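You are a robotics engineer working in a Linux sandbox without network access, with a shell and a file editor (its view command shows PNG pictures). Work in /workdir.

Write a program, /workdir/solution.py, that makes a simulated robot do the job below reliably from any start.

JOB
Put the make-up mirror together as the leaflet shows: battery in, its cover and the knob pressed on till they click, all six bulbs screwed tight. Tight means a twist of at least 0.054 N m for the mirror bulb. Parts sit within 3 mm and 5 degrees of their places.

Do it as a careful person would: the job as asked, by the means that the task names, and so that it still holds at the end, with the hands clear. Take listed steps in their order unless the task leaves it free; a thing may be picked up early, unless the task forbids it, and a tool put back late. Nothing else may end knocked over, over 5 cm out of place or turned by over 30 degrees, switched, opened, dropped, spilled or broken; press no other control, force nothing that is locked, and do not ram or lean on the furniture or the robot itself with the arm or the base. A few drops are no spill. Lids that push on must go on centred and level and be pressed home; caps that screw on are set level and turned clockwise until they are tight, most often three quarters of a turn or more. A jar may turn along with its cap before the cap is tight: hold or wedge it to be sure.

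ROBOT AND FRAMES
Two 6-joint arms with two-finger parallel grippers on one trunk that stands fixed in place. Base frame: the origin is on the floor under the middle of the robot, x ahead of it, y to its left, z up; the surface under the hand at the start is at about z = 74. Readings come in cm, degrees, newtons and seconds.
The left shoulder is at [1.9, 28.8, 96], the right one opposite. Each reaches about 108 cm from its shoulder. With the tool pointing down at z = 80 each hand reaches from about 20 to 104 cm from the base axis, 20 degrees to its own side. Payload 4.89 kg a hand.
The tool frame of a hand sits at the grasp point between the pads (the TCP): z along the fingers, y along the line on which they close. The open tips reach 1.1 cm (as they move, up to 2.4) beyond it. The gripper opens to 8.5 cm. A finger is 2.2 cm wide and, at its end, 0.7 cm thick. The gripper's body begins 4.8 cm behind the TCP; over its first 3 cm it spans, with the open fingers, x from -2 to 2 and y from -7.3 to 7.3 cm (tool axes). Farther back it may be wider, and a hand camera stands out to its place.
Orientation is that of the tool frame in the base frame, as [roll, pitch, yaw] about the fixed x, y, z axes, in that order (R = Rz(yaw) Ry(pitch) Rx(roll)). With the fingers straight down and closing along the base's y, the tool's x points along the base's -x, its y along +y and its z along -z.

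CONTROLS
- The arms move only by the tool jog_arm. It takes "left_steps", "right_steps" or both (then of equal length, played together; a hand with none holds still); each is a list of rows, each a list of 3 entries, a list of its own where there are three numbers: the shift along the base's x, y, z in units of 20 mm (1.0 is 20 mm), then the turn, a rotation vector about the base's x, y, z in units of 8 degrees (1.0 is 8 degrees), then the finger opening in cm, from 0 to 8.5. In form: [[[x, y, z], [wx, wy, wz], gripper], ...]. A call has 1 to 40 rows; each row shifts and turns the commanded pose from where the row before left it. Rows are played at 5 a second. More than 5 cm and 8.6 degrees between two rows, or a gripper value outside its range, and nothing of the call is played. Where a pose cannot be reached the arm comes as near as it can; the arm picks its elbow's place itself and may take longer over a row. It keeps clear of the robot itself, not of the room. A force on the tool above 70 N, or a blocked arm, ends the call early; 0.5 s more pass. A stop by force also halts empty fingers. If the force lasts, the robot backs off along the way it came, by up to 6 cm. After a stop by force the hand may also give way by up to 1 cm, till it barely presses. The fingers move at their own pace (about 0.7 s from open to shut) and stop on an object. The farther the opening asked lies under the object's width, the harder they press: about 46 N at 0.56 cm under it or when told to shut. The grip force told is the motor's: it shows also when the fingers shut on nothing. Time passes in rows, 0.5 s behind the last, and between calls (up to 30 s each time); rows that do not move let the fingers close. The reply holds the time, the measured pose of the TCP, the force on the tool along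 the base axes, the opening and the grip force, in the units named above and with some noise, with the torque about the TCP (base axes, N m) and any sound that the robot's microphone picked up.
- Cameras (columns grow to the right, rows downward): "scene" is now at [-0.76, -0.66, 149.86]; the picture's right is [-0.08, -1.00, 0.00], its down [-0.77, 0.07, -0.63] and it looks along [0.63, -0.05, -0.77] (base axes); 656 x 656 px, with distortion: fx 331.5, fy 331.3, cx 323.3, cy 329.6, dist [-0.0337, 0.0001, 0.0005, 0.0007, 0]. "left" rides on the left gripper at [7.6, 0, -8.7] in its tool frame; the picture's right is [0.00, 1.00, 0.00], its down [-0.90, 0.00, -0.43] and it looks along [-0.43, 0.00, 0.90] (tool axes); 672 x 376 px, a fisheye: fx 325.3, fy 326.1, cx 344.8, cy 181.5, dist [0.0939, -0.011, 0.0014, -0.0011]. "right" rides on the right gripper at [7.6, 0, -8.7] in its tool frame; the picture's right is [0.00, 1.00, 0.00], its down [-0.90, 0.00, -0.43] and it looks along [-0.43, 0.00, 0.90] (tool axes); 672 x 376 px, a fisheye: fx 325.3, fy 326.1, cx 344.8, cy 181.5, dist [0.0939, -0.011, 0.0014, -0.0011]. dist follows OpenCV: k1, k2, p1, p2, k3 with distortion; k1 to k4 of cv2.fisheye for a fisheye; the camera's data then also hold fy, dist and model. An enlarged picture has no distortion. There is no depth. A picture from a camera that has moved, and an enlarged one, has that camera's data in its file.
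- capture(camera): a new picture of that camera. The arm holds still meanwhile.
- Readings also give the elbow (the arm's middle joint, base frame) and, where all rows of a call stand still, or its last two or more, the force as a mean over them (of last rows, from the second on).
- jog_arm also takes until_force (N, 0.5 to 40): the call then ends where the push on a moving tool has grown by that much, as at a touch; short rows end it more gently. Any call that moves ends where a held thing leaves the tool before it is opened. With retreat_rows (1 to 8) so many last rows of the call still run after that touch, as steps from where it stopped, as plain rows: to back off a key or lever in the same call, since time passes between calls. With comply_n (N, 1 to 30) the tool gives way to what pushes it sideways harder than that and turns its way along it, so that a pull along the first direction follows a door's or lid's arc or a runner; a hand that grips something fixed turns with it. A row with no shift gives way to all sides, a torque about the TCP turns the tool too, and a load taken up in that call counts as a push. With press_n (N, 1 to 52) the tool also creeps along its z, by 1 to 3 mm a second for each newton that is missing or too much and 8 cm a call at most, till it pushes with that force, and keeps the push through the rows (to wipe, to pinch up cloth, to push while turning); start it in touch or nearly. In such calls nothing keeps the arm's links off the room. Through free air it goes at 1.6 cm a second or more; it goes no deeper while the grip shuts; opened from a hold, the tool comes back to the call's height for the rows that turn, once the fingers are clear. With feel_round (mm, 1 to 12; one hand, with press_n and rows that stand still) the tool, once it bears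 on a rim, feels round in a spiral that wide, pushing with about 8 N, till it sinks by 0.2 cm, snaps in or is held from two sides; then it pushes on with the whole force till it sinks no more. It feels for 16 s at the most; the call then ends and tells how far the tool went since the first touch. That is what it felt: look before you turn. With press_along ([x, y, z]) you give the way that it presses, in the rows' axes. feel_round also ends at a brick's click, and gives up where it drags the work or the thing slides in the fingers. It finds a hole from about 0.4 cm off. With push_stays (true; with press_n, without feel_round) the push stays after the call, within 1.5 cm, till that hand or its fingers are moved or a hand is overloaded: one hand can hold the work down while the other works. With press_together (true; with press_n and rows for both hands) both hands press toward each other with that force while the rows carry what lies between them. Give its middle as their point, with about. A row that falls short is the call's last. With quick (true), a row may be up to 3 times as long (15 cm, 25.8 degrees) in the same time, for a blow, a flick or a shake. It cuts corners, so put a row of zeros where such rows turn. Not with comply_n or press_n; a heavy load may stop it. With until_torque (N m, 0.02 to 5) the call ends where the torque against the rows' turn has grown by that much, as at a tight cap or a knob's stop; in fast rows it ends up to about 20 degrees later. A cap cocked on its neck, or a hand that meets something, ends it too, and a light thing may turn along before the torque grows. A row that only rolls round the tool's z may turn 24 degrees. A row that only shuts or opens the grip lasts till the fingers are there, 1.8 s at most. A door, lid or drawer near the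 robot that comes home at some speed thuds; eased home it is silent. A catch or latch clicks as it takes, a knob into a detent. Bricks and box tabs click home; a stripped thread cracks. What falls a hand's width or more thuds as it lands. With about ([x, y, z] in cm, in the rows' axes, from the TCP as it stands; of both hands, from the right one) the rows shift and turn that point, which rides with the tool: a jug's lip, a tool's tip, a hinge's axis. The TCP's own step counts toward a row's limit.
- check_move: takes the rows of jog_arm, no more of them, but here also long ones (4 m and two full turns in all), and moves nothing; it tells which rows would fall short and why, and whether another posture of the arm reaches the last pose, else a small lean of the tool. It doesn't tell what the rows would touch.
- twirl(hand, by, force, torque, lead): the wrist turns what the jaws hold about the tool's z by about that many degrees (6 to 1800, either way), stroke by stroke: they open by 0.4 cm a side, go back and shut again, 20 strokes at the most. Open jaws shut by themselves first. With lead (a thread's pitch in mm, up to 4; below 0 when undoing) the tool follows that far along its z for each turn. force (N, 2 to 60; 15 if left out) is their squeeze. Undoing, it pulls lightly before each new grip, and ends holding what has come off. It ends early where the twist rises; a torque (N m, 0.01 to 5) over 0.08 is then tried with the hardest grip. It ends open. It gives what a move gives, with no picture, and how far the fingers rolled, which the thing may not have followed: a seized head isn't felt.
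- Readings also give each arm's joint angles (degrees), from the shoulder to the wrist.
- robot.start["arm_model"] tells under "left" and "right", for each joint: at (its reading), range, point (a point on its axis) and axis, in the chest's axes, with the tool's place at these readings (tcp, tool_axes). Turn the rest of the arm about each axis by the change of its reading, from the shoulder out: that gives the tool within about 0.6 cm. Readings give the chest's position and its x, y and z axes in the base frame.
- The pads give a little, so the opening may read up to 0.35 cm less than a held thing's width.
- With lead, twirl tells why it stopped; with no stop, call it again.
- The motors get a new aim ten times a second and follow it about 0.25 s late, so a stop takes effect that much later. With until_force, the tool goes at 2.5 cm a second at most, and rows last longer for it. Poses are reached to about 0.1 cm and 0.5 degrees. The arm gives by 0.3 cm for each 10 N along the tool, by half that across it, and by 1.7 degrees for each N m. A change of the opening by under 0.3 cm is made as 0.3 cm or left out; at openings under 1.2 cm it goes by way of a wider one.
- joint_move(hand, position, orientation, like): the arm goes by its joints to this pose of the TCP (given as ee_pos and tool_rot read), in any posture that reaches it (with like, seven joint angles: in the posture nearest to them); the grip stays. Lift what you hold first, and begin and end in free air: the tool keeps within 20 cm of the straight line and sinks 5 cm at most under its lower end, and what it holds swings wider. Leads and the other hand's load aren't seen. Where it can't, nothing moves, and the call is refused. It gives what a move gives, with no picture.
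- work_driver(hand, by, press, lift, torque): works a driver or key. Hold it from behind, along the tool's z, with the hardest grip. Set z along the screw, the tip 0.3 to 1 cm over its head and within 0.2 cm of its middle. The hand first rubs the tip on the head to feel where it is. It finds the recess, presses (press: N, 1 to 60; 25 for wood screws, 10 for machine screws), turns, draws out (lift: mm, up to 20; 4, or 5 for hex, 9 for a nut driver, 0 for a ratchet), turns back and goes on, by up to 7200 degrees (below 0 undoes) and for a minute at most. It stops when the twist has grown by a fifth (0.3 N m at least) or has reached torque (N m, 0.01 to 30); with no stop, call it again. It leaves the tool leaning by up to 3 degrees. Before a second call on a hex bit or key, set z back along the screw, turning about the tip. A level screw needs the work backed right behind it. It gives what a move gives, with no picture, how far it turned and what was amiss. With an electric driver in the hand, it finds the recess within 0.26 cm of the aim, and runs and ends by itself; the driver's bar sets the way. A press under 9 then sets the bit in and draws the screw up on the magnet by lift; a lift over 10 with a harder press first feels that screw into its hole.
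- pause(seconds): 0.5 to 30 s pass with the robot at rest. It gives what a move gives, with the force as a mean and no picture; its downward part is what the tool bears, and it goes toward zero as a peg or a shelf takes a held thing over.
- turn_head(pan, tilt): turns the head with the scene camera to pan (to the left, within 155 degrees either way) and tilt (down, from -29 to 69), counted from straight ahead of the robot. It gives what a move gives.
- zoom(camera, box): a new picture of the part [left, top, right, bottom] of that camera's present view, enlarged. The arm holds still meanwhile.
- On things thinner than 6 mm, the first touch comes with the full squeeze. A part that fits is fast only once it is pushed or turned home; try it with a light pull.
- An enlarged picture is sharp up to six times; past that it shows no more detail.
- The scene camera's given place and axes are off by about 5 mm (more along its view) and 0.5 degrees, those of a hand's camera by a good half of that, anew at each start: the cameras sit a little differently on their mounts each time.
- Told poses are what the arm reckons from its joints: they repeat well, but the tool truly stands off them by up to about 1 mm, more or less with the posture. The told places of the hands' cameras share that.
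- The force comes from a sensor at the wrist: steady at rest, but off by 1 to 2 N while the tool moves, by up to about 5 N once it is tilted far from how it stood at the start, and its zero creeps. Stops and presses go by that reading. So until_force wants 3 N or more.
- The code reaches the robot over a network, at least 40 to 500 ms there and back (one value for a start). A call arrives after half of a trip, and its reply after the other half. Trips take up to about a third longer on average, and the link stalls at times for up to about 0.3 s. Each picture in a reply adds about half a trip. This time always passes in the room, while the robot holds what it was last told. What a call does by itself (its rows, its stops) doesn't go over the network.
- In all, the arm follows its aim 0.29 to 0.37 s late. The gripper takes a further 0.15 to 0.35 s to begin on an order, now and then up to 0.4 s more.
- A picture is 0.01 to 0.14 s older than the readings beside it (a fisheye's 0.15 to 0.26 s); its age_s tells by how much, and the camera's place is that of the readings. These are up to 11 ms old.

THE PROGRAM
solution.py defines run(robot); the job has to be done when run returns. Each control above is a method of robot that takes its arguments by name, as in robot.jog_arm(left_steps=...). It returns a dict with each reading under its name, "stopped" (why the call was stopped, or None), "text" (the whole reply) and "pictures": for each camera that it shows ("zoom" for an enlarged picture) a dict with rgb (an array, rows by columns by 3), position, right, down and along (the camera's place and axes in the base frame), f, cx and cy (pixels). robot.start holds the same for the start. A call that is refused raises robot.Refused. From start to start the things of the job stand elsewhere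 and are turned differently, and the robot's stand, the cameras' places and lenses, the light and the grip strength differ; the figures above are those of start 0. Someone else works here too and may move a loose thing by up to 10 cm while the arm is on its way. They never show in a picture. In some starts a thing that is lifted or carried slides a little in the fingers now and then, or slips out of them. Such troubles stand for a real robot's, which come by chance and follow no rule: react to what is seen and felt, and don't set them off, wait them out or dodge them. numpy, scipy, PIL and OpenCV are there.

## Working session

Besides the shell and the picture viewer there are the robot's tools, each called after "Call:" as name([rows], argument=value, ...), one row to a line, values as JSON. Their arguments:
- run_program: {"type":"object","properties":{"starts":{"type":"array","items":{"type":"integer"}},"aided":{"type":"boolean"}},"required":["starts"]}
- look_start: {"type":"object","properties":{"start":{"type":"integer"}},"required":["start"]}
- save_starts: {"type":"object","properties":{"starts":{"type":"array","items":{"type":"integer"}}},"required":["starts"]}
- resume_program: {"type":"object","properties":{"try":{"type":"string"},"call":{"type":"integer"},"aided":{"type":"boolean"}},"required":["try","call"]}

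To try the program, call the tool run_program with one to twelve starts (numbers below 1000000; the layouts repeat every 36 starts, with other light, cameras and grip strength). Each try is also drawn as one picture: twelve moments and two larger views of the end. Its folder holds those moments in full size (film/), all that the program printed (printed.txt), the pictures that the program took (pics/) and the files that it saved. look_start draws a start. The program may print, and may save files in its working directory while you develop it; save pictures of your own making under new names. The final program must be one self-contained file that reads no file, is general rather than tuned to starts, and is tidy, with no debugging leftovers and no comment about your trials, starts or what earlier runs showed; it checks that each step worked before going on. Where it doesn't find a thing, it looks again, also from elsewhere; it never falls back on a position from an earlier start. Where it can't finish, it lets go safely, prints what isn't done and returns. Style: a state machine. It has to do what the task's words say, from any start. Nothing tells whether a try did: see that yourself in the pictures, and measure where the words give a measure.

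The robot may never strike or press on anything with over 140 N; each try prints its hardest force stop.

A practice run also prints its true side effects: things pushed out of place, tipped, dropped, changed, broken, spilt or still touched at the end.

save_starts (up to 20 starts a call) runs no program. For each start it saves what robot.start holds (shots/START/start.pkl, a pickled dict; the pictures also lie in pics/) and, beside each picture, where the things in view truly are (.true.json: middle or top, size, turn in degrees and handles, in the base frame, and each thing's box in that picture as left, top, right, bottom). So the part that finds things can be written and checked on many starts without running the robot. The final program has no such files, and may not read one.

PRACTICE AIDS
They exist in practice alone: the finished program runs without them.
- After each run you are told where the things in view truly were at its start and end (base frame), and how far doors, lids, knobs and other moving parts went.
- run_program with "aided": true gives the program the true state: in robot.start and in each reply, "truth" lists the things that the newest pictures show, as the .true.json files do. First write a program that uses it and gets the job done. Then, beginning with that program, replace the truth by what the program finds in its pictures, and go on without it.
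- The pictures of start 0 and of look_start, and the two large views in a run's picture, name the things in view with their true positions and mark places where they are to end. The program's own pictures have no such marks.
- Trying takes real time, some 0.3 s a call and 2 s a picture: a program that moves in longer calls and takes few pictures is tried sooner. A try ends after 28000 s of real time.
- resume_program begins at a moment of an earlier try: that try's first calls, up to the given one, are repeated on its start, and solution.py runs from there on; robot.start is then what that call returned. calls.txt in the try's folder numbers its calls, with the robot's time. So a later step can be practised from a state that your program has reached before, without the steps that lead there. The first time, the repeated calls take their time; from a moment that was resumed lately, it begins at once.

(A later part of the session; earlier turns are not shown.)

```bash
cd /workdir; cat dev/src/d_see.py dev/src/da_find.py
```

```text
# ---------------------------------------------------------------- pictures and outlines

CAMERA_AXIS = unit([-0.43, 0, 0.903])
CAMERA = pose_of((7.6, 0, -8.7), CAMERA_AXIS, Y)     # the hand camera in the tool frame
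CHANNELS = np.array([[1 / 3, 1 / 3, 1 / 3], [1.6, -1.6, 0], [0.8, 0.8, -1.6]], np.float32)


class Solid:
    """A convex piece of a thing; its silhouette and its sharp edges show in pictures."""

    def __init__(self, points, creases=False, shown=True):
        hull = ConvexHull(points)
        self.planes = np.unique(hull.equations.round(5), axis=0)
        self.centre = hull.points.mean(0)
        self.radius = np.linalg.norm(hull.points - self.centre, axis=1).max()
        face, corner = np.nonzero((hull.neighbors > np.arange(len(hull.neighbors))[:, None]) & shown)
        self.ends = hull.points[np.stack([hull.simplices[face, (corner + k) % 3] for k in (1, 2)], 1)]
        self.normals = hull.equations[np.stack([face, hull.neighbors[face, corner]], 1), :3]
        self.sharp = ((self.normals[:, 0] * self.normals[:, 1]).sum(1) < 0.5) & creases

    def edges_seen_from(self, eye):
        facing = np.einsum('efk,ek->ef', self.normals, eye - self.ends[:, 0]) > 0
        return self.ends[(facing[:, 0] != facing[:, 1]) | (self.sharp & facing.any(1))]

    def hides(self, points, eye):
        sight = eye - points
        along = np.clip(((self.centre - points) * sight).sum(1) / (sight * sight).sum(1), 0, 1)
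        hidden = np.linalg.norm(points + along[:, None] * sight - self.centre, axis=1) < self.radius
        height = points[hidden] @ self.planes[:, :3].T + self.planes[:, 3] + 0.02
        slope = sight[hidden] @ self.planes[:, :3].T
        crossing = -height / np.where(np.abs(slope) < 1e-9, 1e-9, slope)
        hidden[hidden] = (np.where(slope < -1e-9, crossing, 0).max(1, initial=0)
                          < np.where(slope >= -1e-9, crossing, 1).min(1, initial=1))
        return hidden


class Marking:
    """A flat outline, running anticlockwise as seen from the side on which it shows."""

    def __init__(self, points):
        self.ends = np.stack([points, np.roll(points, -1, 0)], 1)
        self.normal = unit(np.cross(self.ends[:, 0], self.ends[:, 1]).sum(0))

    def edges_seen_from(self, eye):
        return self.ends if unit(eye - self.ends[0, 0]) @ self.normal > 0.15 else self.ends[:0]

    def hides(self, points, eye):
        return np.zeros(len(points), bool)


def circle(centre, radius, count=36):
    angle = np.linspace(0, 2 * np.pi, count, endpoint=False)
    return np.add(centre, radius * np.c_[np.cos(angle), np.sin(angle), 0 * angle])


def rectangle(centre, size, radius=0.0):
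    corners = []
    for quarter, sign in enumerate([(1, 1), (-1, 1), (-1, -1), (1, -1)]):
        angle = (quarter + np.linspace(0, 1, 9 if radius else 1)) * np.pi / 2
        flat = np.multiply(sign, np.divide(size, 2) - radius) + radius * np.c_[np.cos(angle), np.sin(angle)]
        corners.append(np.c_[flat, 0 * angle])
    return np.add(centre, np.vstack(corners))


def slab(centre, size, heights, radius=0.0, bevel=0.0, **options):
    """An upright prism between two heights, its corners and its edges rounded."""
    low, high = heights
    layers = [(z, bevel * (1 - np.cos(a))) for a in np.radians((0, 30, 60, 90) if bevel else (0,))
              for z in (low + bevel * (1 - np.sin(a)), high - bevel * (1 - np.sin(a)))]
    return Solid(np.vstack([rectangle((*centre, z), np.subtract(size, 2 * inset), max(radius - inset, 0))
                            for z, inset in layers]), **options)


def lathed(centre, profile, **options):
    return Solid(np.vstack([circle((*centre, z), radius) for radius, z in profile]), **options)


def ring_shape(index):
    return [lathed(RINGS[index], [(1.3, 0), (1.3, RING_HEIGHT)], creases=True),
            Marking(circle((*RINGS[index], RING_HEIGHT), 0.7))]


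def socket_shape(index):
    return [lathed(SOCKETS[index], [(1.16, 0.9), (1.16, SOCKET_MOUTH - 0.08), (1.08, SOCKET_MOUTH)])]


SHAPE = {
    'board': [Marking(rectangle((*BOARD_MIDDLE, 0), BOARD_SIZE - 1.18))]
    + [piece for i in range(len(RINGS)) for piece in ring_shape(i)],
    'foot': [slab((0, 0), (20, 13.5), (-1.6, 0), 2.25, 0.1), slab((-4, -3), (6.9, 3.9), (0, 0.75)),
             slab((0, 3.5), (5.3, 3.0), (0, 3.6)), Marking(circle((6, -3, 0.05), 0.9))],
    'frame': [slab((0, 0), (20, 23), (-0.9, 0.9), 1.2, 0.1), slab((0, -15), (3.72, 7), (-0.9, 0.9), 0.1, 0.1),
              Marking(rectangle((0, 0, 0.95), (11.2, 20.4)))]
    + [piece for i in range(len(SOCKETS)) for piece in socket_shape(i)],
    'leaflet': [Solid(moved(LEAFLET_FACE, np.vstack([rectangle((0, 14.85, z), (42.3, 29.7)) for z in (0, -0.1)])))],
    'battery': [slab((0, 0), SIZE['battery'][:2], (-1.0, 1.0), 0.22, 0.22)],
    'cover': [slab((0, 0), SIZE['cover'][:2], (-1.25, 1.25), 0.38, 0.2)],
    'knob': [lathed((0, 0), [(1.32, -0.85), (1.32, 0.58), (1.17, 0.85)])],
    'bulb': [lathed((0, 0), [(0.95, -1.65), (1.51, -1.1), (1.7, -0.55), (1.73, 0), (1.69, 0.65), (1.54, 1.1),
                             (1.35, 1.45), (0.95, 1.8), (0.3, 2.05)]),
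             lathed((0, 0), [(0.95, -BULB_COLLAR), (0.95, -1.4)]),
             lathed((0, 0), [(0.41, -BULB_TIP), (0.65, 0.24 - BULB_TIP), (0.65, -BULB_COLLAR)])],
}


def finger_shape(opening):
    tip, pad = tip_reach(opening), opening / 2
    plate = list(product((-1.2, 1.2), (pad - 0.08, pad + 0.9), (tip + 0.1, tip - 3.9)))
    linkage = [(way * x, y, z) for way in (1, -1) for x, y, z in (
        (0.9, pad + 0.7, tip - 0.4), (0.9, pad + 1.4, tip - 0.5), (2.1, pad + 0.2, tip - 3.3),
        (2.1, pad + 2.0, tip - 2.8), (1.2, pad + 3.4, tip - 3.6), (2.1, 0.3, -6.0), (2.1, 7.0, -7.5))]
    return [Solid(np.multiply(points, (1, way, 1)), shown=False) for points in (plate, linkage) for way in (1, -1)]


def through_lens(picture, local):
    """Pixels of points given in the camera's own frame."""
    radius = np.maximum(np.hypot(local[..., 0], local[..., 1]), 1e-9)
    if picture.get('model') == 'fisheye':
        angle = np.minimum(np.arctan2(radius, local[..., 2]), 1.5)
        scale = angle * np.polyval([*picture['dist'][::-1], 1], angle ** 2) / radius
    else:
        scale = 1 / np.maximum(local[..., 2], 1e-3)
    focal = (picture['f'], picture.get('fy', picture['f']))
    return local[..., :2] * scale[..., None] * focal + (picture['cx'], picture['cy'])


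class View:
    """A picture of a hand camera with all that is needed to measure in it."""

    def __init__(self, picture, hand, tool, opening, mount_error):
        self.picture, self.hand, self.tool = picture, hand, tool
        self.rgb = picture['rgb'].astype(np.float32)
        self.told = np.eye(4)
        self.told[:3] = np.c_[picture['right'], picture['down'], picture['along'], picture['position']]
        self.fingers = [(tool, finger_shape(opening))]
        self.focal = float(picture['f'])
        self.channels = self.rgb @ CHANNELS.T
        self.fields = {}
        self.correct(mount_error)

    def correct(self, mount_error):
        self.camera = self.tool @ mount_error @ inverse(self.tool) @ self.told
        self.eye = self.camera[:3, 3]

    def project(self, points):
        return through_lens(self.picture, (np.asarray(points, float) - self.eye) @ self.camera[:3, :3])

    def holds(self, pixels, margin=3):
        return ((pixels > margin) & (pixels < np.array(self.rgb.shape[1::-1]) - 1 - margin)).all(-1)

    def sees(self, points, blockers=()):
        """Which points lie in the picture with neither the fingers nor a blocker (pose, shape) before them."""
        seen = self.holds(self.project(points))
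        for pose, shape in [*self.fingers, *blockers]:
            local, eye = moved(inverse(pose), points), moved(inverse(pose), self.eye)
            for piece in shape:
                seen[seen] = ~piece.hides(local[seen], eye)
        return seen

    def pixels_per_cm(self, point):
        return self.focal / np.linalg.norm(point - self.eye, axis=-1)

    def field(self, blur):
        """Edge directions as vectors of doubled angle, about one long on a clean edge and short on texture."""
        blur = round(max(blur, 0.7) * 2) / 2
        if blur not in self.fields:
            smooth = cv2.GaussianBlur(self.channels, (0, 0), max(0.5 * blur, 0.8))
            dx, dy = (cv2.Sobel(smooth, cv2.CV_32F, *order, scale=1 / 8) for order in ((1, 0), (0, 1)))
            tensor = np.dstack([(dx * dx - dy * dy).sum(2), 2 * (dx * dy).sum(2), (dx * dx + dy * dy).sum(2)])
            tensor = cv2.GaussianBlur(tensor, (0, 0), 0.6 * blur)
            faint = 0.07 * (smooth[..., 0] + 25) / max(blur, 1.5)
            self.fields[blur] = tensor[..., :2] / (tensor[..., 2] + faint ** 2)[..., None]
        return self.fields[blur]


def sample(image, pixels):
    """Values of an image at pixel positions given as a two-dimensional array."""
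    pixels = np.clip(pixels, -100, 3000).astype(np.float32)
    return cv2.remap(image, pixels[..., 0], pixels[..., 1], cv2.INTER_LINEAR, borderMode=cv2.BORDER_CONSTANT)


def along_edges(view, pixels, normals, blur):
    """How well the picture's edges at these pixels run across the given normals, from -1 to 1."""
    found, (nx, ny) = sample(view.field(blur), pixels), np.moveaxis(normals, -1, 0)
    return found[..., 0] * (nx * nx - ny * ny) + found[..., 1] * 2 * nx * ny


class Outline:
    """Points along the edges that a shape shows in a view, with the edges' normals in the picture."""

    def __init__(self, view, shape, pose, blockers=(), count=260):
        self.view = view
        eye = moved(inverse(pose), view.eye)
        edges = [piece.edges_seen_from(eye) for piece in shape]
        owner = np.repeat(np.arange(len(shape)), [len(e) for e in edges])
        edges = np.concatenate(edges)
        cuts = (np.linalg.norm(edges[:, 1] - edges[:, 0], axis=1) / 1.5).astype(int) + 1
        part = np.arange(cuts.sum()) - np.repeat(np.cumsum(cuts) - cuts, cuts)
        along = np.repeat((edges[:, 1] - edges[:, 0]) / cuts[:, None], cuts, 0)
        ends, owner = np.repeat(edges[:, 0], cuts, 0) + (part + 1)[:, None] * along, np.repeat(owner, cuts)
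        sight = ends - along / 2 - eye
        length = np.cumsum(np.linalg.norm(np.cross(along, sight), axis=1) / (sight * sight).sum(1)
                           * view.holds(view.project(moved(pose, ends - along / 2)), -20))
        spacing = max(length[-1] / count, 1.5 / view.focal) if len(length) else 1
        marks = np.arange(spacing / 2, length[-1], spacing) if len(length) else np.zeros(0)
        index = np.searchsorted(length, marks)
        share = (length[index] - marks) / np.diff(length, prepend=0)[index]
        points = ends[index] - share[:, None] * along[index]
        seen = view.sees(moved(pose, points), blockers)
        for number, piece in enumerate(shape):
            others = seen & (owner[index] != number)
            seen[others] = ~piece.hides(points[others], eye)
        self.points, self.owner = points[seen], owner[index][seen]
        self.pixels = view.project(moved(pose, self.points))
        tangent = unit(view.project(moved(pose, self.points + 0.01 * unit(along[index][seen]))) - self.pixels)
        self.normals = tangent[:, ::-1] * (1, -1)
        self.scale = view.pixels_per_cm(moved(pose, self.points))

    def agreement(self, poses, blur):
        """For each pose, the sum of how well the points fall on edges of the right direction."""
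        if not len(self.points):
            return np.zeros(len(poses))
        pixels = self.view.project(moved(poses, self.points))
        return along_edges(self.view, pixels, self.normals, blur * np.median(self.scale)).sum(1)

    def measure(self, reach):
        """Looks across each point for the picture's edge: how far off it lies in pixels, and how clear it is."""
        if not len(self.points):
            return np.zeros(0), np.zeros(0)
        span = max(reach * np.median(self.scale), 2.5)
        pitch = max(span / 12, 0.5)
        offsets = np.arange(-int(span / pitch) - 2, int(span / pitch) + 3) * pitch
        across = self.pixels[:, None] + offsets[:, None] * self.normals[:, None]
        tangent = self.normals[:, None, ::-1] * (1, -1) * max(pitch, 1.0)
        profile = np.mean([sample(self.view.channels, across + k * tangent) for k in (-2, -1, 0, 1, 2)], 0)
        change = np.linalg.norm(profile[:, 3:] + profile[:, 2:-1] - profile[:, 1:-2] - profile[:, :-3], axis=2)
        change /= profile[..., 0].mean(1, keepdims=True) + 25
        offsets = offsets[1:-2] + pitch / 2
        peak = (change[:, 1:-1] >= change[:, :-2]) & (change[:, 1:-1] > change[:, 2:])
        merit = np.sqrt(change[:, 1:-1]) * peak * np.exp(-0.7 * (offsets[1:-1] / span) ** 2)
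        best, row = merit.argmax(1) + 1, np.arange(len(change))
        before, top, after = (change[row, best + k] for k in (-1, 0, 1))
        fraction = np.clip(0.5 * (before - after) / np.minimum(before - 2 * top + after, -1e-6), -0.5, 0.5)
        clear = np.clip(top / (0.12 * min(pitch, 1.0)) - 0.4, 0, 1) * peak.any(1) * self.view.holds(across).all(1)
        return offsets[best] + fraction * pitch, clear


def rigid_fit(residuals, doubt, start):
    """One step of least squares on `residuals(values)`, each value tied to zero by its doubt."""
    free = np.flatnonzero(doubt > 0)
    now = residuals(start)
    slopes = np.stack([(residuals(start + 0.01 * np.eye(len(start))[i]) - now) / 0.01 for i in free], 1)
    prior = np.diag(1 / doubt[free] ** 2)
    values = start.copy()
    values[free] -= np.linalg.solve(slopes.T @ slopes + prior, slopes.T @ now + prior @ start[free])
    return values


def edge_terms(outline, reach):
    """Where the edges were found and how much each counts; stray edges count for little."""
    offset, clear = outline.measure(reach)
    tolerance = np.maximum(0.45 * reach * outline.scale, 1.2)
    weight = clear / (1 + (offset / tolerance) ** 2) ** 2
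    noise = np.maximum(0.1 * outline.scale, 2.0)
    return outline.pixels + offset[:, None] * outline.normals, np.sqrt(weight) / noise


def fit(views, shape, guess, doubt, blockers=(), about=None, search=True):
    """Fits a shape to the edges in the views, and tells which share of its outline then lies on an edge.

    `doubt` is how far the guess may be off along and about the axes of the frame `about`
    (by default the base axes at the guess); zero holds that freedom fixed.
    """
    doubt = np.array(doubt, float)
    about = shift(*guess[:3, 3]) if about is None else about
    held = inverse(about) @ guess

    def pose(values):
        return about @ motion(values) @ held

    def outlines(values, count):
        return [Outline(view, shape, pose(values), blockers, count) for view in views]

    values, spread = np.zeros(6), doubt.copy()
    rng = np.random.default_rng(0)
    for blur in doubt[:3].max() * np.array([0.4, 0.25, 0.15, 0.1]) if search else ():
        trials = np.vstack([values, values + rng.normal(size=(400, 6)) * spread])
        lines = outlines(values, 120)
        score = sum(line.agreement(pose(trials), blur) for line in lines)
        score = score / max(sum(len(line.points) for line in lines), 1)
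        score -= 0.006 * ((trials / np.maximum(doubt, 1e-9)) ** 2).sum(1)
        best = trials[np.argsort(-score)[:12]]
        values, spread = best[0], np.maximum(1.2 * best.std(0), 0.35 * spread)
    for reach in (0.3, 0.2, 0.15, 0.1, 0.1):
        lines = outlines(values, 400)
        terms = [edge_terms(line, reach) for line in lines]

        def residuals(trial):
            return np.concatenate([((line.view.project(moved(pose(trial), line.points)) - found)
                                    * line.normals).sum(1) * weight for line, (found, weight) in zip(lines, terms)])

        values = rigid_fit(residuals, doubt, values)
    lines = outlines(values, 400)
    points = sum(len(line.points) for line in lines)
    support = sum(line.agreement(pose(values)[None], 0.04)[0] for line in lines)
    return pose(values), support / (points + 10)


def mount_error(values):
    return shift(*CAMERA[:3, 3]) @ motion(values) @ shift(*-CAMERA[:3, 3])


def calibrate(views, things, blockers):
    """Finds how a hand camera sits on its mount from views of things that stand level and still."""
    def unpack(values):
        for view in views:
            view.correct(mount_error(values[:6]))
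        return [stepped(thing.pose, step) for thing, step in zip(things, values[6:].reshape(-1, 6))]

    def others(thing):
        return [(other.pose, SHAPE[other.kind]) for other in blockers if other is not thing]

    doubt = np.array([0.35, 0.35, 0.35, 0.4, 0.4, 0.4] + [1, 1, 0, 0, 0, 2] * len(things))
    values = np.zeros(len(doubt))
    unpack(values)
    pairs = list(product(views, range(len(things))))
    seen = [fit([view], SHAPE[things[i].kind], things[i].pose, (0.6, 0.6, 0.4, 0, 0, 1), others(things[i]))[0]
            for view, i in pairs]
    for reach in (0.12, 0.2, 0.12, 0.1):
        lines = [Outline(view, SHAPE[things[i].kind], pose, others(things[i]), 600)
                 for (view, i), pose in zip(pairs, seen)]
        terms = [edge_terms(line, reach) for line in lines]

        def residuals(trial):
            poses = unpack(trial)
            return np.concatenate([((view.project(moved(poses[i], line.points)) - found) * line.normals).sum(1)
                                   * weight for (view, i), line, (found, weight) in zip(pairs, lines, terms)])

        values = rigid_fit(residuals, doubt, rigid_fit(residuals, doubt, values))
        poses = unpack(values)
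        seen = [poses[i] for _, i in pairs]
    support = sum(line.agreement(pose[None], 0.04)[0] for line, pose in zip(lines, seen))
    return mount_error(values[:6]), poses, support / (sum(len(line.points) for line in lines) + 10)


# ---------------------------------------------------------------- finding things

COUNT = {'cover': 1, 'battery': 1, 'bulb': 6, 'knob': 1}
RESTING_HEIGHT = {'battery': 1.0, 'cover': 1.25, 'knob': 0.85, 'bulb': 1.7}
GOOD_FIT = 0.45
KIT_OUTLINE = [Marking(rectangle((*BOARD_MIDDLE, 0), BOARD_SIZE - 1.0)),
               Marking(moved(FOOT_ON_BOARD, rectangle((0, 0, 0), (20, 13.5), 2.25))),
               Marking(moved(FRAME_IN_CRADLE, rectangle((0, 0, 0.9), (20, 23), 1.2))),
               Marking(moved(FRAME_IN_CRADLE, rectangle((0, 0, 0.9), (11.2, 20.4))))]


def find_level(views, shape, poses, tries=5):
    """The best fit of a flat shape near any of many poses, and its quality."""
    ends = np.vstack([piece.ends for piece in shape])
    cuts = (np.linalg.norm(ends[:, 1] - ends[:, 0], axis=1) / 6.5).astype(int)
    points = np.array([a + (b - a) * (k + 0.5) / n for (a, b), n in zip(ends, cuts) for k in range(n)])
    tangents = np.repeat(unit(ends[:, 1] - ends[:, 0]), cuts, 0)
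    scores = []
    for part in np.array_split(poses, len(poses) // 2000 + 1):
        total, seen = 0, 0
        for view in views:
            pixels = view.project(moved(part, points))
            normals = unit(view.project(moved(part, points + 0.1 * tangents)) - pixels)[..., ::-1] * (1, -1)
            total = total + along_edges(view, pixels, normals, 6).sum(1)
            seen = seen + view.holds(pixels).sum(1)
        scores.append(total / (seen + 0.4 * len(points)))
    scores, fits = np.concatenate(scores), []
    for _ in range(tries):
        guess = poses[scores.argmax()]
        fits.append(fit(views, shape, guess, (2, 2, 0, 0, 0, 3)))
        scores[np.abs(step_between(guess, poses)).max(1) < 8] = -1
    return max(fits, key=lambda found: found[1])


def find_board(views):
    spots = motion([(x, y, BOARD_Z, 0, 0, 0) for x in np.arange(30, 105, 2.5) for y in np.arange(-70, 80, 2.5)])
    return find_level(views, KIT_OUTLINE, np.concatenate([spots @ turn(Z, yaw) for yaw in range(-180, 1, 5)]))


def find_leaflet(views, board):
    card = [Marking(moved(LEAFLET_FACE, rectangle((0, 14.85, 0), (42.3, 29.7))))]
    spots = motion([(x, y, TABLE_Z - BOARD_Z, 0, 0, yaw)
                    for x in range(-24, 20, 2) for y in np.arange(21, 32, 1.5) for yaw in range(-9, 10, 3)])
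    return find_level(views, card, board @ spots, 3)


def ground_under(spots):
    """Height of board or table under points given in the board's frame."""
    return np.where((np.abs(spots[..., :2] - BOARD_MIDDLE) < BOARD_SIZE / 2).all(-1), 0, TABLE_Z - BOARD_Z)


def likeness(view, kind, points):
    """How much the picture looks like a part of this kind at each point: by its tint, or by being round."""
    centres = view.project(points)[:, None]
    colours = np.log(cv2.GaussianBlur(view.rgb, (0, 0), 1.0) + 6)
    if kind in ('battery', 'cover'):
        red, green, blue = sample(colours, centres)[:, 0].T
        pink = red - 1.55 * green + 0.55 * blue
        pink -= np.median(pink)
        if kind == 'battery':
            return np.clip(pink / -0.35, 0, 1)
        return np.clip(pink / 0.15, 0, 1) * (green > np.median(green) - 0.4) * (pink < 0.5)
    sight = unit(points - view.eye)
    across = unit(np.cross(sight, X))
    spokes = circle((0, 0, 0), 1, 20)[:, :2] @ np.stack([across, np.cross(sight, across)], 1)
    radius = 1.8 if kind == 'bulb' else 1.4
    rim = view.project(points[:, None] + radius * spokes)
    inside = np.concatenate([centres, view.project(points[:, None] + 0.5 * radius * spokes[:, ::3])], 1)
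    patchy = np.ptp(sample(colours, inside)[..., 1], axis=1)
    return along_edges(view, rim, unit(rim - centres), 2.0).mean(1) * np.clip(1.4 - 0.8 * patchy, 0.4, 1)


def likely_spots(view, scene, kind):
    """Points where the view may show a part of this kind that is not known yet, the likeliest first."""
    board = scene.one('board')
    xs, ys = np.arange(-55, 60, 0.4), np.arange(-24.5, 42, 0.4)
    spots = np.stack([*np.meshgrid(xs, ys), np.zeros((len(ys), len(xs)))], -1).reshape(-1, 3)
    spots[:, 2] = ground_under(spots) + RESTING_HEIGHT[kind]
    points = moved(board.pose, spots)
    clear = (view.eye[2] - points[:, 2] > 0.66 * np.linalg.norm(view.eye - points, axis=1)) & (
        block_gaps(points, scene.blocks(board)) > 0.4)
    clear[clear] = view.sees(points[clear], scene.blockers(board))
    if kind == 'knob':
        clear &= np.linalg.norm(spots[:, None, :2] - RINGS, axis=2).min(1) > 1.8
    score = np.zeros(len(spots))
    if clear.any():
        score[clear] = np.concatenate([likeness(view, kind, part) for part in np.array_split(points[clear], 2)])
    score = cv2.GaussianBlur(score.reshape(len(ys), -1), (0, 0), 3 if kind in ('battery', 'cover') else 0.5).ravel()
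    while score.max() > 0.33:
        best = points[score.argmax()]
        score[np.linalg.norm(points - best, axis=1) < 2.6] = 0
        if block_gaps(best, scene.blocks(board)) > 0.4:
            yield best


def recognise(view, scene, kind, point):
    """The part of this kind that the view shows near the point, or None."""
    blockers = scene.blockers()
    if kind == 'bulb':
        for index in range(len(RINGS)):
            standing = scene.ring_pose(index)
            if np.linalg.norm(np.cross(standing[:3, 3] - point, unit(point - view.eye))) < 1.0:
                pose, quality = fit([view], SHAPE[kind], standing, (0.15, 0.15, 0.05, 1, 1, 0), blockers)
                if quality > 0.55 and distance(pose, standing) < 0.45:
                    return Thing(kind, standing, ('ring', index))
        ways = [turn(Z, yaw) @ turn(X, tilt) for yaw in range(0, 360, 15) for tilt in (70, 90)]
    else:
        ways = [turn(Z, yaw) for yaw in range(0, 1 if kind == 'knob' else 180, 12)]
    nudges = motion([(x, y, 0, 0, 0, 0) for x, y in product(np.arange(-0.9, 1, 0.225), repeat=2)])
    ranked = []
    for way in ways:
        guess = shift(*point) @ way
        line = Outline(view, SHAPE[kind], guess, (), 80)
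        score = line.agreement(nudges @ guess, 0.15) / (len(line.points) + 10)
        ranked.append((score.max(), nudges[score.argmax()] @ guess))
    ranked.sort(key=lambda found: -found[0])
    pose, quality = max((fit_resting(view, scene, kind, guess, blockers) for _, guess in ranked[:3]),
                        key=lambda found: found[1])
    note('recognise', kind, round(quality, 2), pose, view=view, items=[(kind, pose)])  # DEV
    good = quality > GOOD_FIT and scene.has_room(kind, pose, -0.9, scene.one('board'))
    return Thing(kind, pose) if good else None


def fit_resting(view, scene, kind, guess, blockers):
    """Fits a loose part; one that seems to lie level on board or table is taken to do so exactly."""
    tilt, spin = {'bulb': (8, 8), 'knob': (10, 0)}.get(kind, (5, 5))
    pose, quality = fit([view], SHAPE[kind], guess, (0.3, 0.3, 0.3, tilt, tilt, spin), blockers)
    if kind == 'bulb':
        return pose, quality
    height = BOARD_Z + ground_under(moved(inverse(scene.one('board').pose), pose[:3, 3])) + RESTING_HEIGHT[kind]
    sight = pose[:3, 3] - view.eye
    level = shift(*(view.eye + sight * (height - view.eye[2]) / sight[2])) @ turn(Z, yaw_of(pose))
    level, level_quality = fit([view], SHAPE[kind], level, (0.15, 0.15, 0, 0, 0, spin / 2), blockers)
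    return (level, level_quality) if level_quality > quality - 0.04 else (pose, quality)
```

```bash
cd /workdir; cat dev/src/e_arms.py dev/src/f_work.py dev/src/g_job.py
```

```text
# ---------------------------------------------------------------- driving the robot

class Setback(Exception):
    """A step did not go as planned; the job looks again and goes on from what it finds."""


class Arms:
    """Moves, grips and pictures, with the robot's latest readings."""

    def __init__(self, robot):
        self.robot, self.now = robot, robot.start
        self.jaws = {hand: min(float(self.now[hand + '_opening']), 8.5) for hand in HANDS}
        self.mount_error = {hand: np.eye(4) for hand in HANDS}
        self.lens = robot.start['pictures']
        self.heard = ''

    def call(self, control, **arguments):
        note.save()  # DEV
        try:
            reply = getattr(self.robot, control)(**arguments)
        except self.robot.Refused as refusal:
            raise Setback(f'{control} was refused: {refusal}') from refusal
        note.n += 1; note.last = reply.get('truth') or getattr(note, 'last', None)  # DEV
        if 'left_ee_pos' in reply:
            self.now = reply
        self.heard += ''.join(line for line in reply['text'].splitlines() if 'heard' in line)
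        return reply

    def tool(self, hand):
        T = shift(*self.now[hand + '_ee_pos'])
        T[:3, :3] = Rotation.from_euler('xyz', self.now[hand + '_tool_rot'], degrees=True).as_matrix()
        return T

    def joints(self, hand):
        return np.delete(np.array(self.now[hand + '_joint angles'], float), 2)

    def opening(self, hand):
        return float(self.now[hand + '_opening'])

    def force(self, hand):
        return np.array(self.now[hand + '_ft_force'], float)

    def twist(self, hand):
        """Torque at the wrist about the tool's own axis."""
        return float(self.tool(hand)[:3, 2] @ self.now[hand + '_wrist_torque'])

    def play(self, hand, steps, rest=0, **options):
        """Plays steps (shift in cm, turn in degrees) and some still rows; tells why it stopped, if it did."""
        steps = np.vstack([np.reshape(steps, (-1, 6)), np.zeros((rest, 6))])
        rows = [[(step[:3] / 2).tolist(), (step[3:] / 8).tolist(), self.jaws[hand]] for step in steps]
        for first in range(0, len(rows), 40):
            stopped = self.call('jog_arm', **{hand + '_steps': rows[first:first + 40]}, **options)['stopped']
            if stopped:
                return stopped
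        return None

    def line(self, hand, target, pace=2.0, rest=0, **options):
        """Goes straight to a pose, `pace` cm a row."""
        step = step_between(self.tool(hand), target)
        rows = int(max(np.linalg.norm(step[:3]) / pace, np.linalg.norm(step[3:]) / 7.0)) + 1
        return self.play(hand, [step / rows] * rows, rest, **options)

    def settle(self, hand, target, tolerance=0.05):
        """Goes to a pose in free air and takes out what error remains."""
        for _ in range(4):
            step = step_between(self.tool(hand), target)
            if np.linalg.norm(step[:3]) < tolerance and np.linalg.norm(step[3:]) < 0.6:
                return
            if np.linalg.norm(step[:3]) < 0.3 and np.linalg.norm(step[3:]) < 1.5:
                stopped = self.play(hand, step * [0.8, 0.8, 0.8, 0.5, 0.5, 0.5], 1)
            else:
                stopped = self.line(hand, target, 1.2, 1)
            if stopped:
                raise Setback(f'the {hand} hand was stopped: {stopped}')

    def follow(self, hand, route, pace=1.0):
        """Follows straight lines between joint angles."""
        dense = np.vstack([np.linspace(a, b, int(np.abs(b - a).max() * 3) + 2) for a, b in zip(route, route[1:])])
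        poses = forward(hand, dense)[0]
        steps = step_between(poses[:-1], poses[1:])
        effort = np.r_[0, np.cumsum(np.maximum(np.linalg.norm(steps[:, :3], axis=1) / 4.0,
                                               np.linalg.norm(steps[:, 3:], axis=1) / 7.5) / pace)]
        # The first and the last rows are shorter, to start and stop softly.
        rows = int(effort[-1]) + 3
        length = np.minimum(np.minimum(np.arange(rows) + 1, rows - np.arange(rows)) / 3, 1)
        marks = np.searchsorted(effort, np.cumsum(length) / length.sum() * effort[-1] - 1e-9)
        poses = poses[np.minimum(marks, len(poses) - 1)]
        stopped = self.play(hand, step_between(np.concatenate([[self.tool(hand)], poses[:-1]]), poses), 1)
        if stopped:
            raise Setback(f'the {hand} hand was stopped on its way: {stopped}')

    def grip(self, hand, opening):
        self.jaws[hand] = float(opening)
        self.play(hand, [], 4)

    def picture(self, hand):
        return View(self.call('capture', camera=hand)['pictures'][hand], hand, self.tool(hand),
                    self.opening(hand), self.mount_error[hand])

    def enlarged(self, hand, point, radius):
        """An enlarged picture of what lies within `radius` of a point."""
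        lens = self.lens[hand]
        local = moved(inverse(self.tool(hand) @ self.mount_error[hand] @ CAMERA), point)
        size = np.array(lens['rgb'].shape[1::-1])
        half = np.clip(lens['f'] * radius / np.linalg.norm(local), 50, size[1] / 2)
        middle = np.clip(through_lens(lens, local), half, size - half)
        box = np.r_[middle - half, middle + half].astype(int).tolist()
        return View(self.call('zoom', camera=hand, box=box)['pictures']['zoom'], hand, self.tool(hand),
                    self.opening(hand), self.mount_error[hand])


# ---------------------------------------------------------------- the steps of the job

UNSEEN_TABLE = block((90, 0, 52), (140, 300, 100))
SURVEY_SPOTS = [(8, -3), (33, 2), (20, 14), (-6, 10), (-14, -10), (20, -14), (44, -10), (42, 22), (-35, 5), (5, 0)]
TIGHT = 0.075           # N m; the job asks for 0.054
PITCH = 0.3


class Worker:
    """The steps of the job. Each checks its result, and raises a Setback if that is wrong."""

    def __init__(self, robot):
        self.arms, self.scene = Arms(robot), Scene()
        self.hand = HANDS[0]        # the hand at work
        self.held = None            # the thing in it,
        self.hold = None            # its pose in the tool frame
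        self.width = None           # and the width by which it is held
        self.last_seen = None       # where a lost thing was last seen

    # -- moving

    def travel(self, hand, q, more=()):
        carried = self.held if hand == self.hand else None
        load = placed(self.hold, BLOCKS[carried.kind]) if carried else []
        space = Space(hand, self.scene.blocks(carried) + list(more), self.arms.joints(OTHER[hand]),
                      self.arms.opening(hand), load)
        route = space.route(self.arms.joints(hand), q)
        if route is None or np.isnan(q).any():
            raise Setback(f'no free way for the {hand} arm')
        self.arms.follow(hand, route, 0.6 if carried and carried.kind == 'frame' else 1.0)

    def reach(self, tool, sign):
        self.travel(self.hand, backward(self.hand, tool, sign)[0])

    def take_turn(self, hand, park=PARKS[0], more=()):
        """Makes this the hand at work, with the other one parked."""
        if np.abs(self.arms.joints(OTHER[hand]) - park).max() > 5:
            if park is not PARKS[0]:
                self.travel(hand, PARKS[0], more)
            self.travel(OTHER[hand], park, more)
        self.hand = hand

    def above_loose_things(self):
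        return placed(self.scene.one('board').pose, [block((0, 0, 0), (130, 70, 15))])

    # -- looking

    def locate(self):
        """Finds board, foot, frame and leaflet from high above."""
        for hand in HANDS:
            tool = self.arms.tool(hand)
            self.arms.line(hand, shift(0, 0, max(110 - tool[2, 3], 0)) @ tool, 4)
        views = []
        for change in ([0, 0, 0, 0, 0, 0], [0, 0, 0, 22, 0, 0], [-25, 0, 0, 0, 0, -25], [20, 0, 0, -15, 0, 20]):
            for hand in HANDS:
                self.travel(hand, PARKS[0] + change, [UNSEEN_TABLE])
                views.append(self.arms.picture(hand))
            board, quality = find_board(views)
            note('board', quality, board)  # DEV
            if quality > GOOD_FIT:
                self.scene.things = [Thing('board', board), Thing('foot', board @ FOOT_ON_BOARD),
                                     Thing('frame', board @ FRAME_IN_CRADLE),
                                     Thing('leaflet', find_leaflet(views, board)[0])]
                return views
        raise Setback('the parts board was not found')

    def calibrate(self, hand):
        """Learns how the hand's camera is mounted, by turning it round over the board."""
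        board, foot, more = self.scene.one('board'), self.scene.one('foot'), self.above_loose_things()
        self.take_turn(hand, more=more)
        space = Space(hand, self.scene.blocks() + more, PARKS[0], 8.5)
        for spot in [(0, -3), (8, -3), (15, -2), (23, -2), (30, -4)]:
            q = backward(hand, board.pose @ shift(*spot, 14) @ turn(X, 180), 1.0)[0]
            stations = np.array([[*q[:5], roll] for roll in (-120, 0, 120)])
            if np.isnan(q).any() or not within(stations, WORK_RANGE).all() or space.gaps(stations).min() < 1:
                continue
            views = []
            for q in stations:
                self.travel(hand, q, more)
                views.append(self.arms.picture(hand))
            error, poses, quality = calibrate(views, [foot, board], [foot, self.scene.one('frame')])
            note('calibrate', hand, quality, step_between(CAMERA, error @ CAMERA), items=[('foot', poses[0])])  # DEV
            if quality > GOOD_FIT:
                self.arms.mount_error[hand] = error
                if hand == HANDS[0]:
                    foot.pose, board.pose = poses
                    self.scene.one('frame').pose = board.pose @ FRAME_IN_CRADLE
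                return
        raise Setback(f'the {hand} camera could not be calibrated')

    def look_down_on(self, spot):
        """Brings a camera above a spot of the board; tells whether one could get there."""
        ways = list(product((0, 15, 30), range(0, 360, 45)))
        tools = np.array([self.scene.one('board').pose @ shift(*spot, 0) @ turn(Z, heading) @ turn(X, 180 - lean)
                          @ shift(0, 3, -36) @ inverse(CAMERA) for lean, heading in ways])
        more, options = self.above_loose_things(), []
        for hand in HANDS:
            room, sign, q = self.scene.postures(hand, PARKS[0], self.scene.blocks() + more, 8.5, tools[:, None])
            cost = (strain(room - 1, sign, q) + [lean / 15 + 0.5 * (heading % 180 > 0) for lean, heading in ways]
                    + np.nan_to_num(np.abs(q - self.arms.joints(hand))).sum(1) / 400 + (hand != self.hand))
            options.append((cost.min(), hand, q[cost.argmin()]))
        cost, hand, q = min(options, key=lambda option: option[0])
        if np.isfinite(cost):
            self.take_turn(hand)
            self.travel(hand, q, more)
            if self.arms.jaws[hand] < 8.4:
                self.arms.grip(hand, 8.5)
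        return np.isfinite(cost)

    def missing(self):
        return [kind for kind, count in COUNT.items() if len(self.scene.every(kind)) < count]

    def survey(self):
        """Looks from one spot after the other until all loose parts are known."""
        spots = SURVEY_SPOTS
        if self.last_seen is not None:
            near = moved(inverse(self.scene.one('board').pose), self.last_seen[:3, 3])[:2]
            spots = [near, *sorted(spots, key=lambda spot: np.linalg.norm(spot - near))]
        views = []
        for spot in spots:
            if not self.missing() or not self.look_down_on(spot):
                continue
            views.append(self.arms.picture(self.hand))
            note('survey', spot, view=views[-1])  # DEV
            for kind in self.missing():
                misses = 0
                for point in likely_spots(views[-1], self.scene, kind):
                    thing = recognise(self.arms.enlarged(self.hand, point, 5.5), self.scene, kind, point)
                    misses += thing is None
                    self.scene.things += [thing] if thing else []
                    if kind not in self.missing() or misses == 2:
                        break
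        return views

    def lose(self, thing, why):
        """Forgets where a thing is, so that it is looked for again."""
        self.last_seen = thing.pose if thing is not self.held else self.arms.tool(self.hand) @ self.hold
        self.scene.things.remove(thing)
        self.held = None
        return Setback(f'the {thing.kind} {why}')

    def look_again_at(self, thing):
        """Measures a thing from close by."""
        blockers = self.scene.blockers(thing)
        if thing.kind in ('frame', 'foot'):
            view = self.arms.picture(self.hand)
            pose, quality = fit([view], SHAPE[thing.kind], thing.pose, (0.4, 0.4, 0, 0, 0, 1.5), blockers)
        else:
            view = self.arms.enlarged(self.hand, thing.pose[:3, 3], 6.0)
            if thing.place is None:
                pose, quality = fit_resting(view, self.scene, thing.kind, thing.pose, blockers)
            else:
                pose, quality = fit([view], SHAPE[thing.kind], thing.pose, (0.15, 0.15, 0.04, 1, 1, 0), blockers)
        note('again', thing.kind, quality, step_between(thing.pose, pose), view=view, items=[(thing.kind, pose)])  # DEV
        if quality < GOOD_FIT or (thing.place is not None and distance(pose, thing.pose) > 0.5):
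            raise self.lose(thing, 'is not where it was')
        thing.pose = pose

    def look_at_held(self, view):
        """Measures how the held thing sits between the pads."""
        kind, tool = self.held.kind, self.arms.tool(self.hand)
        doubt = {'bulb': (0.2, 0.04, 0.15, 3, 6, 3), 'knob': (0.2, 0.04, 0.1, 1, 3, 0),
                 'frame': (0.2, 0.04, 0.2, 0.5, 2, 0.5)}.get(kind, (0.2, 0.04, 0.1, 0.5, 2, 0.5))
        about = tool @ shift(*(self.hold[:3, 3] * (kind != 'frame')))
        pose, quality = fit([view], SHAPE[kind], tool @ self.hold, doubt, about=about)
        note('held', kind, quality, step_between(self.hold, inverse(tool) @ pose), view=view, items=[(kind, pose)])  # DEV
        if quality < GOOD_FIT:
            raise Setback(f'the {kind} has shifted in the fingers')
        self.hold = inverse(tool) @ pose

    # -- taking and putting

    def check_hold(self):
        if abs(self.arms.opening(self.hand) - self.width) > 0.45:
            raise self.lose(self.held, 'is no longer held')

    def take(self, thing, plan):
        """Looks at the thing from close by, grips it and lifts it."""
        arms, hand, grasp = self.arms, plan.hand, plan.grasp
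        self.take_turn(hand, plan.park)
        self.reach(thing.pose @ grasp.tool @ shift(0, 0, -LOOK_BACK), plan.pick_sign)
        arms.grip(hand, opening_for(grasp))
        self.look_again_at(thing)
        tool = thing.pose @ grasp.tool
        space = Space(hand, self.scene.blocks(thing), plan.park, opening_for(grasp))
        if space.gaps(backward(hand, pick_stations(tool[None])[0], plan.pick_sign)).min() < -0.2:
            raise Setback(f'the {thing.kind} lies differently from what was planned for')
        arms.settle(hand, tool @ shift(0, 0, -3.0), 0.1)
        if arms.line(hand, tool, 0.3, 1, until_force=6):
            raise Setback(f'the fingers met something on their way to the {thing.kind}')
        arms.settle(hand, tool, 0.08)
        arms.grip(hand, grasp.width - 0.4 if thing.kind == 'bulb' else 0)
        note('gripped', thing.kind, arms.opening(hand), arms.now[hand + '_gripper_force'], arms.force(hand))  # DEV
        self.held, self.width, self.hold = thing, grasp.width, inverse(arms.tool(hand)) @ thing.pose
        self.hold[1, 3] = inverse(grasp.tool)[1, 3]
        self.check_hold()
        thing.place = None
        arms.line(hand, shift(0, 0, LIFT) @ arms.tool(hand), 0.6, 1)
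        self.check_hold()

    def line_up(self, goal):
        """Brings the held thing right above its goal by sight; gives the goal as it was seen."""
        base = self.scene.one('foot' if goal.place == 'seat' else 'board')
        pose = goal.pose
        for _ in range(3):
            tool = self.arms.tool(self.hand)
            view = self.arms.enlarged(self.hand, pose[:3, 3], 9) if self.held.kind != 'frame' else self.arms.picture(
                self.hand)
            self.look_at_held(view)
            if goal.place is not None:
                blockers = self.scene.blockers(base, self.held) + [(tool @ self.hold, SHAPE[self.held.kind])]
                seen, quality = fit([view], SHAPE[base.kind], base.pose, (0.25, 0.25, 0, 0, 0, 0.6), blockers,
                                    shift(*pose[:3, 3]))
                note('base', base.kind, quality, step_between(base.pose, seen), view=view, items=[(base.kind, seen)])  # DEV
                if quality > GOOD_FIT:
                    pose = seen @ inverse(base.pose) @ pose
                    base.pose = seen
            self.arms.settle(self.hand, shift(0, 0, goal.hover) @ pose @ inverse(self.hold))
            if np.abs(step_between(tool, self.arms.tool(self.hand)) / [1, 1, 1, 8, 8, 8]).max() < 0.4:
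                break
        return pose

    def lower(self, pose, clear_above):
        """Lowers the held thing gently onto its place; tells how far above that it came to rest."""
        arms, hand, tool = self.arms, self.hand, pose @ inverse(self.hold)
        arms.settle(hand, shift(0, 0, clear_above) @ tool, 0.04)
        note('above', step_between(tool, arms.tool(hand)), arms.force(hand), items=[(self.held.kind, arms.tool(hand) @ self.hold)])  # DEV
        rows = int((clear_above + 0.2) / 0.12)
        stopped = arms.play(hand, [(0, 0, -0.12, 0, 0, 0)] * rows, 1, until_force=4)
        note('lowered', stopped, step_between(tool, arms.tool(hand)), arms.force(hand), arms.heard)  # DEV
        return arms.tool(hand)[2, 3] - tool[2, 3]

    def let_go(self):
        arms, hand, thing = self.arms, self.hand, self.held
        thing.pose, self.held = arms.tool(hand) @ self.hold, None
        arms.grip(hand, min(self.width + JAW_PLAY, 8.5))
        arms.line(hand, arms.tool(hand) @ shift(0, 0, -3.5), 0.7, 1)

    def put(self, plan):
        """Carries the held thing to its goal and lets go of it there."""
        thing, goal = self.held, plan.goal
        self.reach(shift(0, 0, goal.hover) @ goal.pose @ inverse(self.hold), plan.put_sign)
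        self.check_hold()
        pose = self.line_up(goal)
        clear_above = goal.hover - 0.5 if goal.place else 1.0
        self.lower(pose, {'battery': 1.1, 'knob': 1.1}.get(thing.kind, clear_above))
        self.let_go()
        thing.pose, thing.place = pose, goal.place
        if goal.place == 'seat' and thing.kind == 'frame':
            thing.pose = self.scene.one('foot').pose @ SEAT['frame']

    def move(self, thing, plan):
        self.take(thing, plan)
        self.put(plan)

    def press(self, thing):
        """Presses a part down with the shut fingertips until it clicks."""
        arms, top = self.arms, thing.pose @ shift(0, 0, SIZE[thing.kind][2] / 2)
        ways = list(product((0, 12, -12, 25, -25), range(0, 360, 30)))
        tools = np.array([top @ turn(Z, heading) @ turn(X, 180) @ turn(Y, tilt)
                          @ shift(0.9 * np.sign(tilt), 0, -tip_reach(0)) for tilt, heading in ways])
        stations = np.stack([shift(0, 0, height) @ tools for height in (0.0, 2.0)], 1)
        room, sign, q = self.scene.postures(self.hand, arms.joints(OTHER[self.hand]), self.scene.blocks(thing), 0,
                                            stations)
        cost = (strain(room, sign, q) + [abs(tilt) / 8 for tilt, _ in ways]
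                + np.nan_to_num(np.abs(q - arms.joints(self.hand))).sum(1) / 200)
        best = cost.argmin()
        if not np.isfinite(cost[best]):
            raise Setback(f'the {thing.kind} cannot be reached to press it')
        arms.line(self.hand, shift(0, 0, 2) @ arms.tool(self.hand))
        arms.grip(self.hand, 0)
        self.reach(stations[best, 1], sign[best])
        arms.settle(self.hand, stations[best, 1], 0.08)
        arms.heard = ''
        arms.line(self.hand, shift(0, 0, -0.3) @ tools[best], 0.2, until_force=5)
        note('touch', step_between(tools[best], arms.tool(self.hand)), arms.force(self.hand), arms.heard)  # DEV
        for force in (15, 25, 35, 44, 52):
            arms.play(self.hand, [], 6, press_n=force, press_along=[0, 0, -1])
            note('press', force, step_between(tools[best], arms.tool(self.hand)), arms.force(self.hand), arms.heard)  # DEV
            if arms.heard:
                break
        arms.settle(self.hand, stations[best, 1], 0.3)
        thing.fast = True

    # -- screwing

    def look_at_socket(self, index):
        """Measures the standing frame, above all around one socket."""
        frame, tool = self.scene.one('frame'), self.arms.tool(self.hand)
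        mouth = frame.pose @ shift(*SOCKETS[index], SOCKET_MOUTH)
        views = [self.arms.picture(self.hand), self.arms.enlarged(self.hand, moved(mouth, (0, 0, 2)), 4.5)]
        blockers = self.scene.blockers(frame, self.held)
        if self.held:
            self.look_at_held(views[1])
            blockers.append((tool @ self.hold, SHAPE['bulb']))
        seen, quality = fit(views, SHAPE['frame'], frame.pose, (0.3, 0.1, 0.3, 0.6, 1.0, 0.4), blockers, mouth)
        note('socket', index, quality, step_between(mouth, seen @ inverse(frame.pose) @ mouth), view=views[0], items=[('frame', seen)])  # DEV
        note('', view=views[1], items=[('frame', seen)])  # DEV
        if quality < GOOD_FIT:
            raise Setback('the frame is not where it was')
        for thing in self.scene.things:
            if thing.place is not None and thing.place[0] == 'socket':
                thing.pose = seen @ inverse(frame.pose) @ thing.pose
        frame.pose = seen
        return views[1]

    def screw_in(self, index, plan):
        """Sets the held bulb into a socket and turns it in until it is tight."""
        arms, hand, bulb, frame = self.arms, self.hand, self.held, self.scene.one('frame')
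        first, last = plan.rolls if SIDE[hand] > 0 else plan.rolls[::-1]

        def tool_at(roll, depth, hold):
            """The tool's pose on the socket's axis, with the tip of a bulb so held that far in."""
            tool = socket_pose(frame.pose, index) @ AXIAL_GRASP
            tool = tool @ turn(Z, SIDE[hand] * (roll - backward(hand, tool, plan.sign)[0, 5]))
            tip = moved(frame.pose, (*SOCKETS[index], SOCKET_MOUTH - depth))
            return shift(*(tip - moved(tool @ hold, (0, 0, -BULB_TIP)))) @ tool

        self.reach(tool_at(first, -1.2, self.hold), plan.sign)
        self.check_hold()
        for _ in range(3):
            before = arms.tool(hand)
            self.look_at_socket(index)
            arms.settle(hand, tool_at(first, -0.7, self.hold), 0.04)
            if np.linalg.norm(np.cross(arms.tool(hand)[:3, 3] - before[:3, 3], before[:3, 2])) < 0.25:
                break
        axis = arms.tool(hand)[:3, 2]
        note('hover', arms.force(hand), arms.twist(hand), items=[('bulb', arms.tool(hand) @ self.hold)])  # DEV
        for _ in range(4):  # DEV
            stopped = arms.play(hand, [(*axis * 0.1, 0, 0, 0)] * 3, 3)
            note('in', stopped, arms.force(hand) @ axis, arms.force(hand), arms.twist(hand), arms.heard, items=[('bulb', arms.tool(hand) @ self.hold)])  # DEV
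        stroke = abs(last - first)
        rows = int(stroke / 15)
        for _ in range(3):  # DEV
            stopped = arms.play(hand, [(0, 0, 0, *axis * 15)] * (rows // 3), 3)
            note('turned', stopped, arms.force(hand) @ axis, arms.force(hand), arms.twist(hand), arms.heard, items=[('bulb', arms.tool(hand) @ self.hold)])  # DEV
        note('', view=arms.enlarged(hand, moved(arms.tool(hand), (0, 0, 2)), 4.5))  # DEV
        arms.grip(hand, 4.4)
        self.held = None
        note('', view=arms.enlarged(hand, moved(arms.tool(hand), (0, 0, 2)), 4.5))  # DEV
        arms.play(hand, [(0, 0, 0, *axis * -15)] * (rows // 2), 2)
        for _ in range(4):
            reply = arms.call('twirl', hand=hand, by=360, force=15, torque=TIGHT, lead=PITCH * 10)
            note('twirl', reply['stopped'], reply['text'].splitlines()[:1], arms.force(hand), arms.heard, (arms.tool(hand)[:3, 3] - socket_pose(frame.pose, index)[:3, 3]) @ frame.pose[:3, :3])  # DEV
            note('', view=arms.enlarged(hand, moved(arms.tool(hand), (0, 0, 2)), 4.5))  # DEV
            if reply['stopped']:
                break
        arms.jaws[hand] = 3.4 + JAW_PLAY
        arms.line(hand, arms.tool(hand) @ shift(0, 0, -4), 0.7, 1)
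        bulb.pose = socket_pose(frame.pose, index) @ shift(0, 0, BULB_COLLAR - BULB_TIP)
        bulb.place, bulb.fast = ('socket', index), True


# ---------------------------------------------------------------- the state machine

def run(robot):
    note.start(robot)  # DEV
    w = Worker(robot); note.worker = w
    sc = w.scene
    try:
        views = w.locate()
        for hand in HANDS[::-1]:
            w.calibrate(hand)
        more = w.survey()
        for view in views:
            view.correct(w.arms.mount_error[view.hand])
        sc.one('leaflet').pose, q = find_leaflet(views + more, sc.one('board').pose)
        note('things', q, items=[(t.kind, t.pose) for t in sc.things[1:]])
        for kind in ('battery', 'cover', 'knob'):
            thing = sc.one(kind)
            w.move(thing, sc.transfer(thing, sc.seat_goals(thing)))
            if kind != 'battery':
                w.press(thing)
        for _ in range(2):
            plans = [(sc.transfer(b, sc.ring_goals(sc.free_rings())), b) for b in sc.every('bulb') if b.place is None]
            plan, bulb = min((p for p in plans if p[0]), key=lambda p: p[0].cost)
            w.move(bulb, plan)
        frame = sc.one('frame')
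        w.move(frame, sc.transfer(frame, sc.seat_goals(frame)))
        for index in (0, 5):
            plan = sc.screwing(frame.pose, index)
            note('screwing', plan)
            bulb = [b for b in sc.every('bulb') if b.place and b.place[0] == 'ring'][0]
            t = sc.transfer(bulb, sc.ring_goals([bulb.place[1]]), [plan.hand], parks=[plan.park])
            w.take(bulb, t)
            w.screw_in(index, plan)
    except Setback as why:
        note('SETBACK', why)
    finally:
        note.end()
```

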